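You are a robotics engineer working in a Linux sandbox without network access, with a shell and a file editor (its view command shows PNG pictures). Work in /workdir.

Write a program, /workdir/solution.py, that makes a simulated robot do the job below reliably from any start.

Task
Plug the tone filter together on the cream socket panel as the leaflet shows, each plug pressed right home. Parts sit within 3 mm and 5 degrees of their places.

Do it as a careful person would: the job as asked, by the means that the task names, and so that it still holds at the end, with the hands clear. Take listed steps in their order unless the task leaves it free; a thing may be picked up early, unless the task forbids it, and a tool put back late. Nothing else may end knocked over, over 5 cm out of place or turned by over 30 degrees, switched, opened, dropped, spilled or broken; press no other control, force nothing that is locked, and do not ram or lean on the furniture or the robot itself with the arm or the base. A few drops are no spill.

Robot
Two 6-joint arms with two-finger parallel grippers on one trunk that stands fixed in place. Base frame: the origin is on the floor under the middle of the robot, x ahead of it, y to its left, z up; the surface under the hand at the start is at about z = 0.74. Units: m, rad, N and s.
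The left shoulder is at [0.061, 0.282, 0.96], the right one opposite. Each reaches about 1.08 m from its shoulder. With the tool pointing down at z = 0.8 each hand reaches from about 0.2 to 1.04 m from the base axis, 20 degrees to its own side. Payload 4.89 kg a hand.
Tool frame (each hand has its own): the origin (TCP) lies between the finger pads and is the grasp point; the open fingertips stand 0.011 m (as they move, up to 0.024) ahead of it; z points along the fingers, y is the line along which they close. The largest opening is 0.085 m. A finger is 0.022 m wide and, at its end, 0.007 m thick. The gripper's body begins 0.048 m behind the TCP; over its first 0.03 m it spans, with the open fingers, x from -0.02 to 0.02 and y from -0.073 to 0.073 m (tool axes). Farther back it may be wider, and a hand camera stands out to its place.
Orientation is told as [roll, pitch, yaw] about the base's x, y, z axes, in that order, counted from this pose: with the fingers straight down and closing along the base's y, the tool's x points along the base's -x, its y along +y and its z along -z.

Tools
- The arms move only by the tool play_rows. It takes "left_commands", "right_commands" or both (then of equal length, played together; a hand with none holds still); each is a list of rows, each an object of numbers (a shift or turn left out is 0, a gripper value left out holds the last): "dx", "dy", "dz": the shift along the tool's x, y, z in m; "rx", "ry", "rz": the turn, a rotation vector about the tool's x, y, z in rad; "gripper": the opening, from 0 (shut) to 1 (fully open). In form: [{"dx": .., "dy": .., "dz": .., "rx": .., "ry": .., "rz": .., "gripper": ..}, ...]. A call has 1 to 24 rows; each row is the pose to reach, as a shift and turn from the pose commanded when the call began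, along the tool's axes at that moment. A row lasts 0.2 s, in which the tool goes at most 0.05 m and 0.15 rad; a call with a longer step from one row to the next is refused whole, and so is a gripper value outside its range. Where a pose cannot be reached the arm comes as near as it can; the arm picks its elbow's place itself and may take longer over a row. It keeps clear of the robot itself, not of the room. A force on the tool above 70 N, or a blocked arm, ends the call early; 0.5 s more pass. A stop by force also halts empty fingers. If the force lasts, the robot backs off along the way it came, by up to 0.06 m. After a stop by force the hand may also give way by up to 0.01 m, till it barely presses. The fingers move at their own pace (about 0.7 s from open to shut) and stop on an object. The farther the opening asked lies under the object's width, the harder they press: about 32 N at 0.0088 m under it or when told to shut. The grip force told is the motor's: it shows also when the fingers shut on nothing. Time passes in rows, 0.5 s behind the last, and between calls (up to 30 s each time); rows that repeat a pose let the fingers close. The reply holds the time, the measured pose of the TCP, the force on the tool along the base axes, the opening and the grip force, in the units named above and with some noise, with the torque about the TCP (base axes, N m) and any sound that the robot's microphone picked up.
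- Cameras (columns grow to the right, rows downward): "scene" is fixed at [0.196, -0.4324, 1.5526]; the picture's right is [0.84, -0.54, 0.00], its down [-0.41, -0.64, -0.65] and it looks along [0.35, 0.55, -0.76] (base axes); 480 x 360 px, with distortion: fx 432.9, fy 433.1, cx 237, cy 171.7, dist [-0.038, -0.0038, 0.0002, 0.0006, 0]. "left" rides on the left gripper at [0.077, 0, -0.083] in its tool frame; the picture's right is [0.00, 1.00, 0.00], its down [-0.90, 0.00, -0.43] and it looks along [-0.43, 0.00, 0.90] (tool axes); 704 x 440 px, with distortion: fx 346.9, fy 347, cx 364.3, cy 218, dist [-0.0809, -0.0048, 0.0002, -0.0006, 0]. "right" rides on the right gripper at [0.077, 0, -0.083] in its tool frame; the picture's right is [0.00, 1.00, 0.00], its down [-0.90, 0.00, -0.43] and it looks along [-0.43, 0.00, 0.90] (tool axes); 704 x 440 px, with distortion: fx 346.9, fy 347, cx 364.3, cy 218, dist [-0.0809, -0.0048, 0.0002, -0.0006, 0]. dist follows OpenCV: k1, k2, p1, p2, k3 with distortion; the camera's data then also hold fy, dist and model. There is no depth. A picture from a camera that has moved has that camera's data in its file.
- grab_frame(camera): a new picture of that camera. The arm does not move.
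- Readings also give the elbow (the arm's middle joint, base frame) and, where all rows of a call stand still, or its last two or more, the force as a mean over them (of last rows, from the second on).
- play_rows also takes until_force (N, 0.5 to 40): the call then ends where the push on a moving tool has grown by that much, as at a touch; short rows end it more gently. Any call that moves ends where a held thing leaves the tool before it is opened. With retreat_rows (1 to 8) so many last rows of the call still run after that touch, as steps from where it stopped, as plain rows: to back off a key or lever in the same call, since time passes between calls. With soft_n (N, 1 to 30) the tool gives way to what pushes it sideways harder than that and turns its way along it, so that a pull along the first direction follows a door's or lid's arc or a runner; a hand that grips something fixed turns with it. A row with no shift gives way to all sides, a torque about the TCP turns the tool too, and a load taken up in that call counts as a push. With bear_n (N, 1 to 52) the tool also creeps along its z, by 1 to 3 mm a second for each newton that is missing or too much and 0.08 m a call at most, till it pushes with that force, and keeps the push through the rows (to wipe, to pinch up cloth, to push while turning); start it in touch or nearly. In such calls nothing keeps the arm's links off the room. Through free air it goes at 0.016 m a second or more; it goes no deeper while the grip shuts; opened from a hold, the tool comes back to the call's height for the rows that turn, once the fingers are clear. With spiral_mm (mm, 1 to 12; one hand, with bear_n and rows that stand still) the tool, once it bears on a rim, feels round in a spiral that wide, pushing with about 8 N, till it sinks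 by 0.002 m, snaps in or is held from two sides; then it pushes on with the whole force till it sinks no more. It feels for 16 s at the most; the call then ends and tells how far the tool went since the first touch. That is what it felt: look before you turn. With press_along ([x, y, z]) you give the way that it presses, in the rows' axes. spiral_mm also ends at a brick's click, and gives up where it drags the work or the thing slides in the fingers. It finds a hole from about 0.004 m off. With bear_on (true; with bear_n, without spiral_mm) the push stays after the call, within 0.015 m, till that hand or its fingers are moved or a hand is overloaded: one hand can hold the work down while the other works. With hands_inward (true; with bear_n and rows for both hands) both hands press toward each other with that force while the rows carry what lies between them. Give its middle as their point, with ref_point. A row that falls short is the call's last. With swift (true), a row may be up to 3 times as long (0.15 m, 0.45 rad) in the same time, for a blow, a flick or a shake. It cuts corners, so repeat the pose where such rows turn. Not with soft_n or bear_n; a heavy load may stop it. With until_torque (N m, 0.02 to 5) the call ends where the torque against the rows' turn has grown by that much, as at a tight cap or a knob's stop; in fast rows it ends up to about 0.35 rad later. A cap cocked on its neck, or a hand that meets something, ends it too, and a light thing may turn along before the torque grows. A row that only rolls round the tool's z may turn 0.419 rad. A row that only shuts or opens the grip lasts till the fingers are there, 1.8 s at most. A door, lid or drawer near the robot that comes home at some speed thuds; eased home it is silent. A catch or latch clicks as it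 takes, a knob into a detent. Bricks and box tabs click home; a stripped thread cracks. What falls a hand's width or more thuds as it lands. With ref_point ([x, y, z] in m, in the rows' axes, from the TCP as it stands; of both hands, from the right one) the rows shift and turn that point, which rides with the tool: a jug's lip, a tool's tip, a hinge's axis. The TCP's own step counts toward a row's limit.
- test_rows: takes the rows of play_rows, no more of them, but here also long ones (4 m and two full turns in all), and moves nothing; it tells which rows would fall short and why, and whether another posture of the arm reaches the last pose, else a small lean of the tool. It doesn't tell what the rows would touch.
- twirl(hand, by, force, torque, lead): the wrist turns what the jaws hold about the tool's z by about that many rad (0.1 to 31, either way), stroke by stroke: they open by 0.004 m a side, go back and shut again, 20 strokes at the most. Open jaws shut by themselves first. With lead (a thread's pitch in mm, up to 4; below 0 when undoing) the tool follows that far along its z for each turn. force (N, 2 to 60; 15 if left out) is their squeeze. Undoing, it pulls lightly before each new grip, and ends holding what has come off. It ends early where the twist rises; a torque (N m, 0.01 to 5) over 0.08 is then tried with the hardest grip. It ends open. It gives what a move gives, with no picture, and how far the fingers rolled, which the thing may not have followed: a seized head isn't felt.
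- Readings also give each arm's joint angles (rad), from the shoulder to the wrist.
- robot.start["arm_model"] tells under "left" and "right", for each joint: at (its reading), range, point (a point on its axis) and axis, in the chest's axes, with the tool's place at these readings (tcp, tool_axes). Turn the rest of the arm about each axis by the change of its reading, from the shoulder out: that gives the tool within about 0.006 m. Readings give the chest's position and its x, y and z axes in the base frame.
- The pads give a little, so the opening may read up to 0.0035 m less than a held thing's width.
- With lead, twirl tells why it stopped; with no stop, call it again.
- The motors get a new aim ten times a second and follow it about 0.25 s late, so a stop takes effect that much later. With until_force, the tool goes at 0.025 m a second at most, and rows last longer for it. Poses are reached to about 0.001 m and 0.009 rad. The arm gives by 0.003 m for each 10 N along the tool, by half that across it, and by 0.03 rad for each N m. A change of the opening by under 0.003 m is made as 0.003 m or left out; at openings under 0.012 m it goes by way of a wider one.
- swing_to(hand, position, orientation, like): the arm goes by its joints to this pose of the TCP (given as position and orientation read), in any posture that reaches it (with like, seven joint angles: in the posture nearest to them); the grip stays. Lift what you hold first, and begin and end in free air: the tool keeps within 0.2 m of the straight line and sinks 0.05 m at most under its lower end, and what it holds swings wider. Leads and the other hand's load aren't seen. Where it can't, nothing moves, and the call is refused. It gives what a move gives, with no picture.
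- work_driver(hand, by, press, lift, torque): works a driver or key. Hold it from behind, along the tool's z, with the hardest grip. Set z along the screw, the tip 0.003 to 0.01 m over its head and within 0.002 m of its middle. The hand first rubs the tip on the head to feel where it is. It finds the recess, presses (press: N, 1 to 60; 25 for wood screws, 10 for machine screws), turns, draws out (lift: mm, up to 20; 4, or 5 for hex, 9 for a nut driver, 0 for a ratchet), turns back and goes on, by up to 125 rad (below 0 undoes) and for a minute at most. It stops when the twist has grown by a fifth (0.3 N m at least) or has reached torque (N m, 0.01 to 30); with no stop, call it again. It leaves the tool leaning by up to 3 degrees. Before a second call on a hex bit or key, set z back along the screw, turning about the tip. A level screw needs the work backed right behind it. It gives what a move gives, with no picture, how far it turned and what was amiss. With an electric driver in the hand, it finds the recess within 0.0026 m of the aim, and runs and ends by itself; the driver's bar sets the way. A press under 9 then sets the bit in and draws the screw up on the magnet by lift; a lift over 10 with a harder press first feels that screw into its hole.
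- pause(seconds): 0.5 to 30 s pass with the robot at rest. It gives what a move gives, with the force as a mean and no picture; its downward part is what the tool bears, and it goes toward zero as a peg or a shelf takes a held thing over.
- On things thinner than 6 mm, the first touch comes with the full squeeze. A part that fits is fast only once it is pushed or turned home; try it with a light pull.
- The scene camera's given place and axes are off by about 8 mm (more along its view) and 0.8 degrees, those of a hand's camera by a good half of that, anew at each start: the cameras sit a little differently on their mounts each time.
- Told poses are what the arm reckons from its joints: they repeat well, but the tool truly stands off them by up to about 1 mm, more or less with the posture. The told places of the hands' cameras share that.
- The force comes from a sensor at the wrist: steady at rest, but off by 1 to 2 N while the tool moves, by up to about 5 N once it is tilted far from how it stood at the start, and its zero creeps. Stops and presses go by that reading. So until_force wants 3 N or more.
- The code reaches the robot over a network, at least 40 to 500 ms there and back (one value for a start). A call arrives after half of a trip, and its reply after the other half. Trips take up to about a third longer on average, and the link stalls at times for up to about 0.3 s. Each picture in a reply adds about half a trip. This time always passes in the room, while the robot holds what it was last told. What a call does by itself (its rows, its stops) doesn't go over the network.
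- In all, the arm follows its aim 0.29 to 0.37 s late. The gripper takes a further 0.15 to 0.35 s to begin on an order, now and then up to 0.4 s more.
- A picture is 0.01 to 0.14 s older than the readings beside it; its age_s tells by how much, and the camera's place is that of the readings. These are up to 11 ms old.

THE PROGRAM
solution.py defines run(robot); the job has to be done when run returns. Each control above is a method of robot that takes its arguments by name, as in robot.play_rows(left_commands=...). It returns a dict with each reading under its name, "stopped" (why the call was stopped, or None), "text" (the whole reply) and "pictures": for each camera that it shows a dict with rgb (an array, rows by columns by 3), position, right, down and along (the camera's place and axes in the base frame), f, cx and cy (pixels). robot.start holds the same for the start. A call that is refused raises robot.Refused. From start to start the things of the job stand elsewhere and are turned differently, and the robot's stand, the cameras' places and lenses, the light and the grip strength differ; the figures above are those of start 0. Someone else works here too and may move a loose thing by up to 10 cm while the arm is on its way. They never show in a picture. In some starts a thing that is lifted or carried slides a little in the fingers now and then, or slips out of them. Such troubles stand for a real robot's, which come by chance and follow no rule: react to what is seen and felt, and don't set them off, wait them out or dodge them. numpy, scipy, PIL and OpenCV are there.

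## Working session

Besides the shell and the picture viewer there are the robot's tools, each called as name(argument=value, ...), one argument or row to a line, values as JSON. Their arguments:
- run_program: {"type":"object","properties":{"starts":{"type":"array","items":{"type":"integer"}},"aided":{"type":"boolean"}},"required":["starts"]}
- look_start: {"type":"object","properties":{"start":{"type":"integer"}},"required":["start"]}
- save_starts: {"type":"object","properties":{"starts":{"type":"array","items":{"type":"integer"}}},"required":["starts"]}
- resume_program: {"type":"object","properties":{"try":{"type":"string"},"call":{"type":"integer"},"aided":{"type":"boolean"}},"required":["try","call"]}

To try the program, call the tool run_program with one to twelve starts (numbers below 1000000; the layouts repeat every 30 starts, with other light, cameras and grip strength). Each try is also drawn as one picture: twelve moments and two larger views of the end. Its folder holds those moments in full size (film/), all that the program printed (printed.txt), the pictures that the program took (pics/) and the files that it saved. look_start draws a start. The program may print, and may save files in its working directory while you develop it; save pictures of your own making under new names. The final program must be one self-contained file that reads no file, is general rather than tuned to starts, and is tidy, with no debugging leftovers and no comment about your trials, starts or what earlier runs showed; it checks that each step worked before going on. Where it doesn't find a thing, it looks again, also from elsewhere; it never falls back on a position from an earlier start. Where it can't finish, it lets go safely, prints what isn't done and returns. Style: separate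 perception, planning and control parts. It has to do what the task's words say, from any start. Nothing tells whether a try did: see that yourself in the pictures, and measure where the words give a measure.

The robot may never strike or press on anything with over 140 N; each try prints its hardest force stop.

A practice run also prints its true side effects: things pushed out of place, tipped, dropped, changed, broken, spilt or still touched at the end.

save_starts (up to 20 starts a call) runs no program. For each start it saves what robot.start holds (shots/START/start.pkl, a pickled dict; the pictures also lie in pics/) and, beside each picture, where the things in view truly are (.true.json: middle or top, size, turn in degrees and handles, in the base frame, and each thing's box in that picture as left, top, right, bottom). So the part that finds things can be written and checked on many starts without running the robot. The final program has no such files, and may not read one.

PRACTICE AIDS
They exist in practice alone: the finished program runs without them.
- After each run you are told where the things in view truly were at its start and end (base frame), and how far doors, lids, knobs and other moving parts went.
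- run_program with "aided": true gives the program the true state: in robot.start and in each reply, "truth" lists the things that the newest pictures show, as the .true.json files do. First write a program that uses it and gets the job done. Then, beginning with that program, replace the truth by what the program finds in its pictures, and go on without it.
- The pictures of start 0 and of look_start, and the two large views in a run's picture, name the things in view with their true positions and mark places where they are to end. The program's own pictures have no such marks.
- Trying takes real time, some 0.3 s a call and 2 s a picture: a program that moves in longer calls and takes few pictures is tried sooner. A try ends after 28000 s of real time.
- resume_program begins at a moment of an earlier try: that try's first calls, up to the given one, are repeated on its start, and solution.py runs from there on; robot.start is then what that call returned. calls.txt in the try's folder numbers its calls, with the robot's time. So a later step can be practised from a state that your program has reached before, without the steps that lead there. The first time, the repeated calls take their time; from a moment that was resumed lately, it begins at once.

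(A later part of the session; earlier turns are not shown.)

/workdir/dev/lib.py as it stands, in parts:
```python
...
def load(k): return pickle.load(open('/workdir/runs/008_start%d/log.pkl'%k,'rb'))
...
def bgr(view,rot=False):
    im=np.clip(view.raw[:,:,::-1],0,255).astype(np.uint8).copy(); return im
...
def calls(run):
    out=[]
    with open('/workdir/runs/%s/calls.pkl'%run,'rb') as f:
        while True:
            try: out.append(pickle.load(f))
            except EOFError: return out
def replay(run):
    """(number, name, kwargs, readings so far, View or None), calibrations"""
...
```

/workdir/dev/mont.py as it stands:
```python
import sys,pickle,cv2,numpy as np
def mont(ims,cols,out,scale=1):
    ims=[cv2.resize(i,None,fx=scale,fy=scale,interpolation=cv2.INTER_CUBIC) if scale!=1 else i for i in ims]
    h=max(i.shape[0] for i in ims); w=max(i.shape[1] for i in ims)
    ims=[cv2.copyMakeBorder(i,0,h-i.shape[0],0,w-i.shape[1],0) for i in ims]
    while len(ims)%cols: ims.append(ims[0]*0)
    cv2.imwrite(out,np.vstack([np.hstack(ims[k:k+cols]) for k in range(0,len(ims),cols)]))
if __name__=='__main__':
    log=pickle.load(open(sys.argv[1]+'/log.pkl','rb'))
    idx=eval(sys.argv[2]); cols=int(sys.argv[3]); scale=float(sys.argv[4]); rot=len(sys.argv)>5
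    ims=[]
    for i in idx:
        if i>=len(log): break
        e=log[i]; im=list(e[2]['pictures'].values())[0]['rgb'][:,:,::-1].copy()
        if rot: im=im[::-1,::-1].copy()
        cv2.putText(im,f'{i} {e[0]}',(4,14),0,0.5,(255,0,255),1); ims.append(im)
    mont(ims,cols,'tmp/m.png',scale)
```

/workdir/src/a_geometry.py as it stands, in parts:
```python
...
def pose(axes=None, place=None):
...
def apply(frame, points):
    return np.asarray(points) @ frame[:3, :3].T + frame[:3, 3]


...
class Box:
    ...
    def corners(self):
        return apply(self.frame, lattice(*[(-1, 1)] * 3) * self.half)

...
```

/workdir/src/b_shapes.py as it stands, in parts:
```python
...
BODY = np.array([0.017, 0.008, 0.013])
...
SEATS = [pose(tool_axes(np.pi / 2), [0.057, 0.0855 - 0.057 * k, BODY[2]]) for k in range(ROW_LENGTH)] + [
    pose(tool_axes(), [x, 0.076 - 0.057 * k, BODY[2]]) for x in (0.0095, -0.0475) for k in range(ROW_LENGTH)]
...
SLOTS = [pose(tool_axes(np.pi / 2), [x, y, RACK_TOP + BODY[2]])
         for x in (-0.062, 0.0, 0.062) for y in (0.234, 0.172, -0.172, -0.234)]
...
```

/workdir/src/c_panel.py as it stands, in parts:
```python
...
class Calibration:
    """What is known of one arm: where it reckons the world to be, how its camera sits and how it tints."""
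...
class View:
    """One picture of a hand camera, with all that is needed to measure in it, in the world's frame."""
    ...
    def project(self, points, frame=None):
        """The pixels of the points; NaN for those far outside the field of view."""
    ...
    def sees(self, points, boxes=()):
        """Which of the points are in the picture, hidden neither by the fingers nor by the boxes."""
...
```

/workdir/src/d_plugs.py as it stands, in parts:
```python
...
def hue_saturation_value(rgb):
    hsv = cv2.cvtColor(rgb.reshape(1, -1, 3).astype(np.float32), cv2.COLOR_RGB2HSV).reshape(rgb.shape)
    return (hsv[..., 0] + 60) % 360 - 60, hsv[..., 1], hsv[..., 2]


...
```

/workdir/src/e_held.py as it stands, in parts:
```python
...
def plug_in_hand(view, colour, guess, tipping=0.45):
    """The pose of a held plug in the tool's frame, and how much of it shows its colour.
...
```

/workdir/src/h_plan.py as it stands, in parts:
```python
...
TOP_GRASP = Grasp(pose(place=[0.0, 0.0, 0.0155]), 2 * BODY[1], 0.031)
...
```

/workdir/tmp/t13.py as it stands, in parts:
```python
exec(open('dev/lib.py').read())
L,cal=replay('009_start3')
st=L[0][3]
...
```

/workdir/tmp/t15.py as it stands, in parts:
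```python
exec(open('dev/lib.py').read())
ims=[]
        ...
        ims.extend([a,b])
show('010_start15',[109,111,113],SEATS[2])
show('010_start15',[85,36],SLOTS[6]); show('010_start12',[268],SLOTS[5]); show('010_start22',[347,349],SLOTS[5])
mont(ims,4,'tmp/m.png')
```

View /workdir/tmp/m.png

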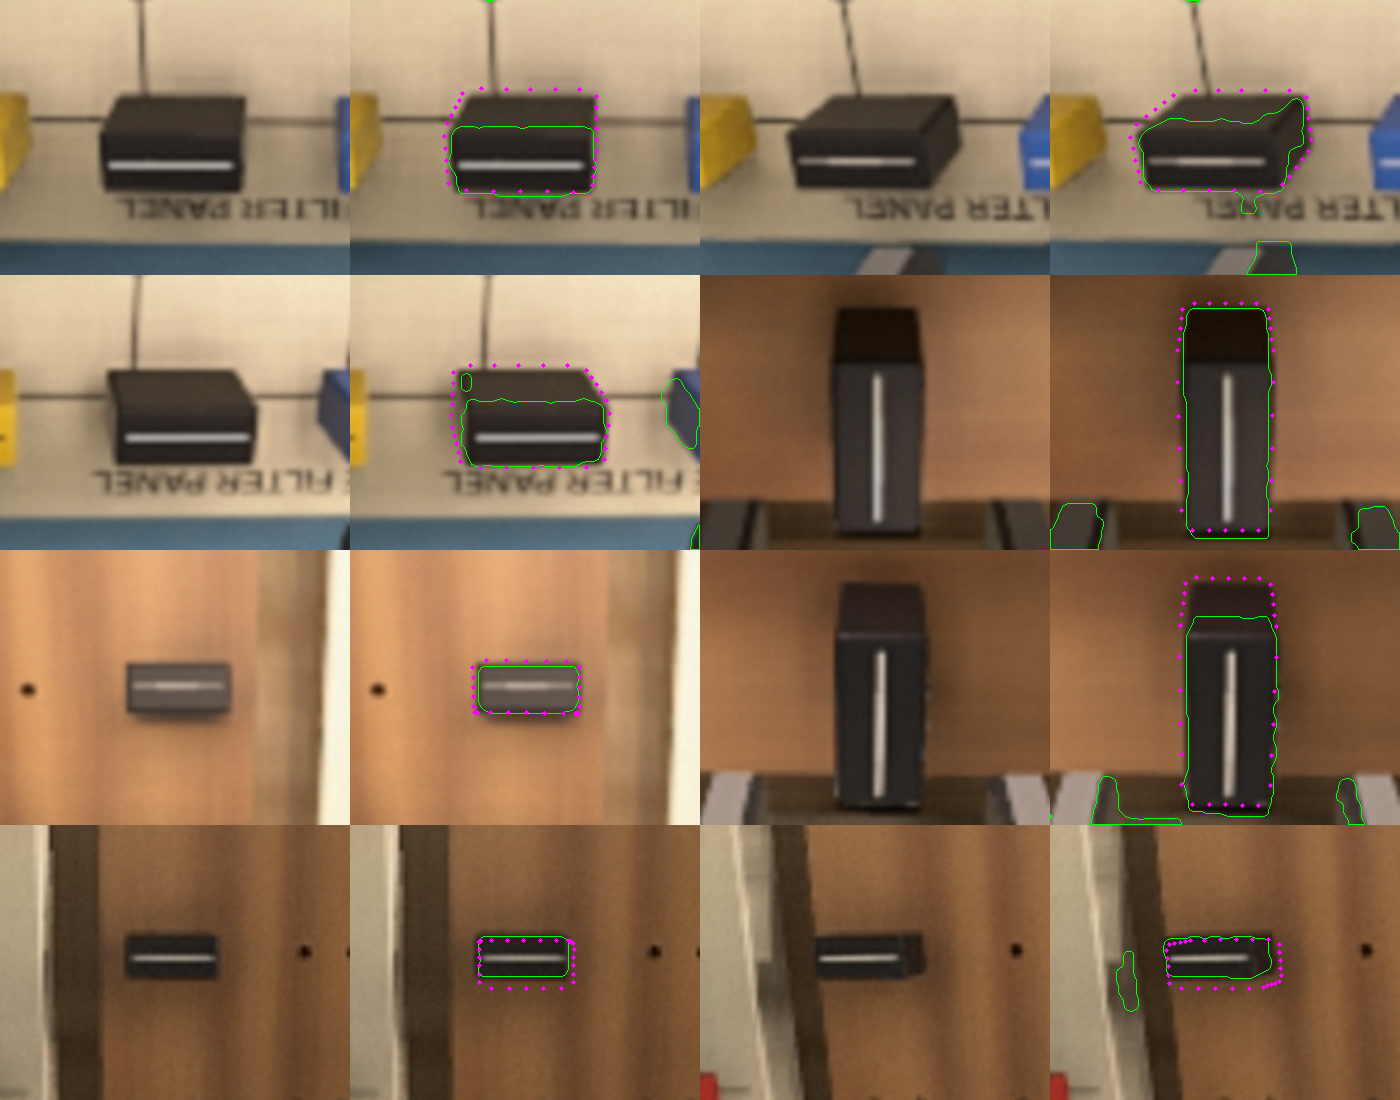

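```bash
cd /workdir; cat > tmp/t16.py <<'E'
exec(open('dev/lib.py').read())
import re
IN=[];OUT=[]
for run in ['009_start3','010_start0','010_start2','010_start12','010_start14','010_start15']:
    L,cal=replay(run); tr=open('runs/%s/trace.txt'%run).read()
    seats={int(a):int(b) for a,b in re.findall(r'== seat (\d+) \w+ #(\d+)',tr)[::-1]}
    for n,name,kw,rd,v in L:
        if v is None or (run=='010_start15' and n>135): continue
        frames=[SLOTS[5],SLOTS[6]] if n<=seats[2] else [SEATS[2]] if n>seats[3] else []
        sm=cv2.GaussianBlur(v.rgb,(0,0),0.8); val=np.clip(sm.max(2),0,255).astype(np.uint8); typ=np.maximum(cv2.medianBlur(val,101),0.8*np.median(val))
        h,s,va=hue_saturation_value(sm)
        for f in frames:
            c=Box(f,BODY+0.008).corners()
            if not v.sees(c).all() or v.opening<0.03: continue
            m=np.zeros(val.shape,np.uint8); cv2.fillConvexPoly(m,cv2.convexHull(v.project(Box(f,BODY).corners()).astype(np.int32)),1)
            i=cv2.erode(m,np.ones((7,7)))>0; o=(cv2.dilate(m,np.ones((31,31)))>0)&(cv2.dilate(m,np.ones((7,7)))==0)
            for mask,dst in((i,IN),(o,OUT)):
                a=np.stack([s[mask],va[mask]/typ[mask]],1)
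                if len(a): dst.append(a[np.random.randint(len(a),size=300)])
IN=np.vstack(IN);OUT=np.vstack(OUT); print(len(IN))
b=[np.arange(0,0.81,0.08),np.arange(0.1,0.91,0.05)]
hi=np.histogram2d(*IN.T,bins=b)[0]; ho=np.histogram2d(*OUT.T,bins=b)[0]
print('     ',' '.join('%9.2f'%x for x in b[1][:-1]))
for k in range(len(hi)): print('%.2f '%b[0][k],' '.join('%4d/%-4d'%(a,c) for a,c in zip(hi[k],ho[k])))
E
python3 tmp/t16.py
```

```text
68400
           0.10      0.15      0.20      0.25      0.30      0.35      0.40      0.45      0.50      0.55      0.60      0.65      0.70      0.75      0.80      0.85
0.00    22/0     228/0    1389/0    6050/0    5941/0    3169/2    2800/2    2289/5    1588/6    1184/5     955/19    879/24    845/15    851/18    773/25    756/33  
0.08    37/0     537/0     994/1    2428/0    2432/5    1505/7     831/3     737/9     536/13    238/39    131/40     97/47     96/100    60/129    72/192   101/257 
0.16    88/0     582/0     941/0     947/14    947/23   1191/21    358/19    262/26    154/21    104/51     57/160    47/186    13/149     1/183     1/185     0/332 
0.24   222/0     696/0     866/2     483/10    350/15    435/12    215/14     86/32     80/39     51/101     9/90      1/36      0/29      0/44      0/53      0/76  
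0.32   181/0     681/0     921/2     423/27    211/42    121/24    136/31     75/46     27/110    24/118     7/88      1/85      0/104     0/159     0/216     0/260 
0.40   207/0     721/0    1012/1     889/19    277/43     93/38    144/20    112/71     73/122    31/254    12/309     2/349     2/437     3/653     4/1002    0/1419
0.48   235/0     827/0     977/0    1008/5     365/21    182/72     99/51     73/73     86/137    75/173    41/189     5/269     7/440     3/873     2/1441    1/2300
0.56   228/0     602/0     604/1     448/7     308/46    132/165    86/351    58/264    40/183    19/158    10/126     5/105     4/97      0/143     2/235     1/494 
0.64   189/0     275/0     265/3     105/69     56/222    36/417     2/514     0/205     3/62      0/25      0/12      0/19      0/49      0/51      0/36      0/22  
0.72    92/2     135/0      67/0      10/23      4/85      0/56      0/22      0/2       0/0       0/0       0/4       0/12      0/9       0/18      0/18      0/13  
```

```bash
cd /workdir; cat > dev/holds.py <<'E'
# collect (picture, truth hold) for top-grasp holds from run traces -> tmp/holds/*.pkl
exec(open('dev/lib.py').read())
import re
os.makedirs('tmp/holds',exist_ok=True)
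for d in sorted(glob.glob('runs/*/trace.txt')):
    run=d.split('/')[1]; fn='tmp/holds/%s.pkl'%run
    if os.path.exists(fn) or not os.path.exists('runs/%s/calls.pkl'%run): continue
    L,cal=replay(run); out=[]; cur=None
    def flush():
        if cur and cur.get('snap') and 'at' in cur:
            v=L[cur['n']][4]
            out.append((run,cur['n'],colour,dict(rgb=v.raw.astype(np.uint8),right=v.told[:3,0],along=v.told[:3,2],position=v.told[:3,3],f=v.focus[0],fy=v.focus[1],cx=v.middle[0],cy=v.middle[1],dist=v.bend),v.told_tool,v.opening,(v.calibration.world,v.calibration.offset,v.calibration.balance),cur['h'],cur['h']-cur['at'],v.side))
    for l in open(d):
        m=re.match(r'== seat \d+ (\w+)',l)
        if m: flush(); cur=None; colour=m[1]
        m=re.match(r'  #(\d+) hold \w+ (\[.*?\]) \[-?0\.\d+, -?0\.\d+, (1.0|0.9\d*)\]',l)
        if m: cur=dict(n=int(m[1]),h=np.array(eval(m[2])))
        if cur:
            if 'snap' in l: cur['snap']=True
            m=re.match(r'     at (\[.*\])',l)
            if m: cur['at']=np.array(eval(m[1]))
    flush(); pickle.dump(out,open(fn,'wb')); print(run,len(out))
E
cat >> dev/lib.py <<'E'
def hold_set():
    for fn in sorted(glob.glob('/workdir/tmp/holds/*.pkl')):
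        for run,n,colour,pic,tool,op,c,h,truth,side in pickle.load(open(fn,'rb')):
            yield run,n,colour,View(pic,tool,op,Calibration(*c)),h,truth,side
E
python3 dev/holds.py; cat > tmp/t17.py <<'E'
exec(open('dev/lib.py').read())
E=[]
for run,n,colour,v,h,truth,side in hold_set():
    f,share=plug_in_hand(v,colour,TOP_GRASP.hold); e=f[:3,3]*1000-truth; E.append(e)
    if abs(e[2])>1.5 or abs(e[0])>1.1 or share<0.8: print(run,n,colour,side,'truth',truth,'err',e.round(1),'tip %.3f'%f[0,2],'share %.2f'%share)
E=np.array(E); print(len(E),'median',np.median(E,0),'mad',np.median(abs(E-np.median(E,0)),0),'std',E.std(0))
E
python3 tmp/t17.py
```

```text
009_start3 12
010_start0 12
010_start12 12
010_start14 12
010_start15 4
010_start2 12
010_start22 12
009_start3 134 yellow right truth [ 0.4 -0.1 17.2] err [-0.4 -0.3 -1.6] tip 0.017 share 0.99
009_start3 146 blue right truth [ 0.  -0.3 15.3] err [ 1.4  0.3 -4.6] tip -0.004 share 0.96
009_start3 165 yellow right truth [ 0.9 -0.1 20.4] err [ 1.2 -0.1 -3.9] tip -0.004 share 0.96
009_start3 184 yellow left truth [-0.1  0.3 17.2] err [ 1.3  0.4 -3.7] tip 0.005 share 0.96
009_start3 201 black left truth [ 1.2  0.5 13.8] err [-1.2 -0.1  1.5] tip 0.011 share 1.00
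010_start0 168 green left truth [-0.9 -0.3 13.5] err [ 0.1 -0.1  3.8] tip 0.018 share 0.99
010_start12 325 red right truth [ 0.3 -0.3 16.2] err [ 0.6 -0.1 -2.7] tip -0.001 share 0.94
010_start14 148 green left truth [-0.2 -0.7 15.2] err [-1.3  0.1  0.9] tip 0.021 share 1.00
010_start14 190 blue right truth [ 0.5  0.3 16.4] err [ 1.6 -0.1 -4.9] tip -0.004 share 0.95
010_start14 234 black left truth [ 1.2 -0.6 14.9] err [-1.3 -0.   1. ] tip 0.019 share 1.00
010_start2 261 yellow left truth [-1.2  0.5 17.5] err [ 0.5  0.1 -2.7] tip 0.007 share 0.97
010_start22 127 yellow right truth [ 0.9 -0.3 15.3] err [-0.  -0.4 -0. ] tip -0.010 share 0.72
76 median [-0.3929 -0.      0.1357] mad [0.4    0.2    0.3643] std [0.579  0.4959 1.2883]
```

```bash
cd /workdir; cat > tmp/t18.py <<'E'
exec(open('dev/lib.py').read())
ims=[]
for run,n,colour,v,h,truth,side in hold_set():
    f,share=plug_in_hand(v,colour,TOP_GRASP.hold); e=f[:3,3]*1000-truth
    if abs(e[2])>1.5 or abs(e[0])>1.1 or share<0.8:
        s=3; im=cv2.resize(bgr(v)[200:380,300:420],None,fx=s,fy=s,interpolation=cv2.INTER_CUBIC); im=(255*(im/255)**0.7).astype(np.uint8)
        for fr,col,x in ((f,(255,0,255),0),(pose(place=truth/1000),(0,255,0),310)):
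            for q in v.project(apply(v.tool@fr,[[0.017,0,0.0124],[0.0166,0,-0.0126],[-0.0164,0,-0.013]])): y=int((q[1]-200+0.5)*s); cv2.line(im,(x,y),(x+50,y),col,1)
        cv2.putText(im,'%s %d'%(run[4:],n),(5,15),0,0.5,(255,255,255)); ims.append(im)
mont(ims[:15],5 if len(ims)>12 else 4,'tmp/m.png')
E
python3 tmp/t18.py
```

```text
(no output)
```

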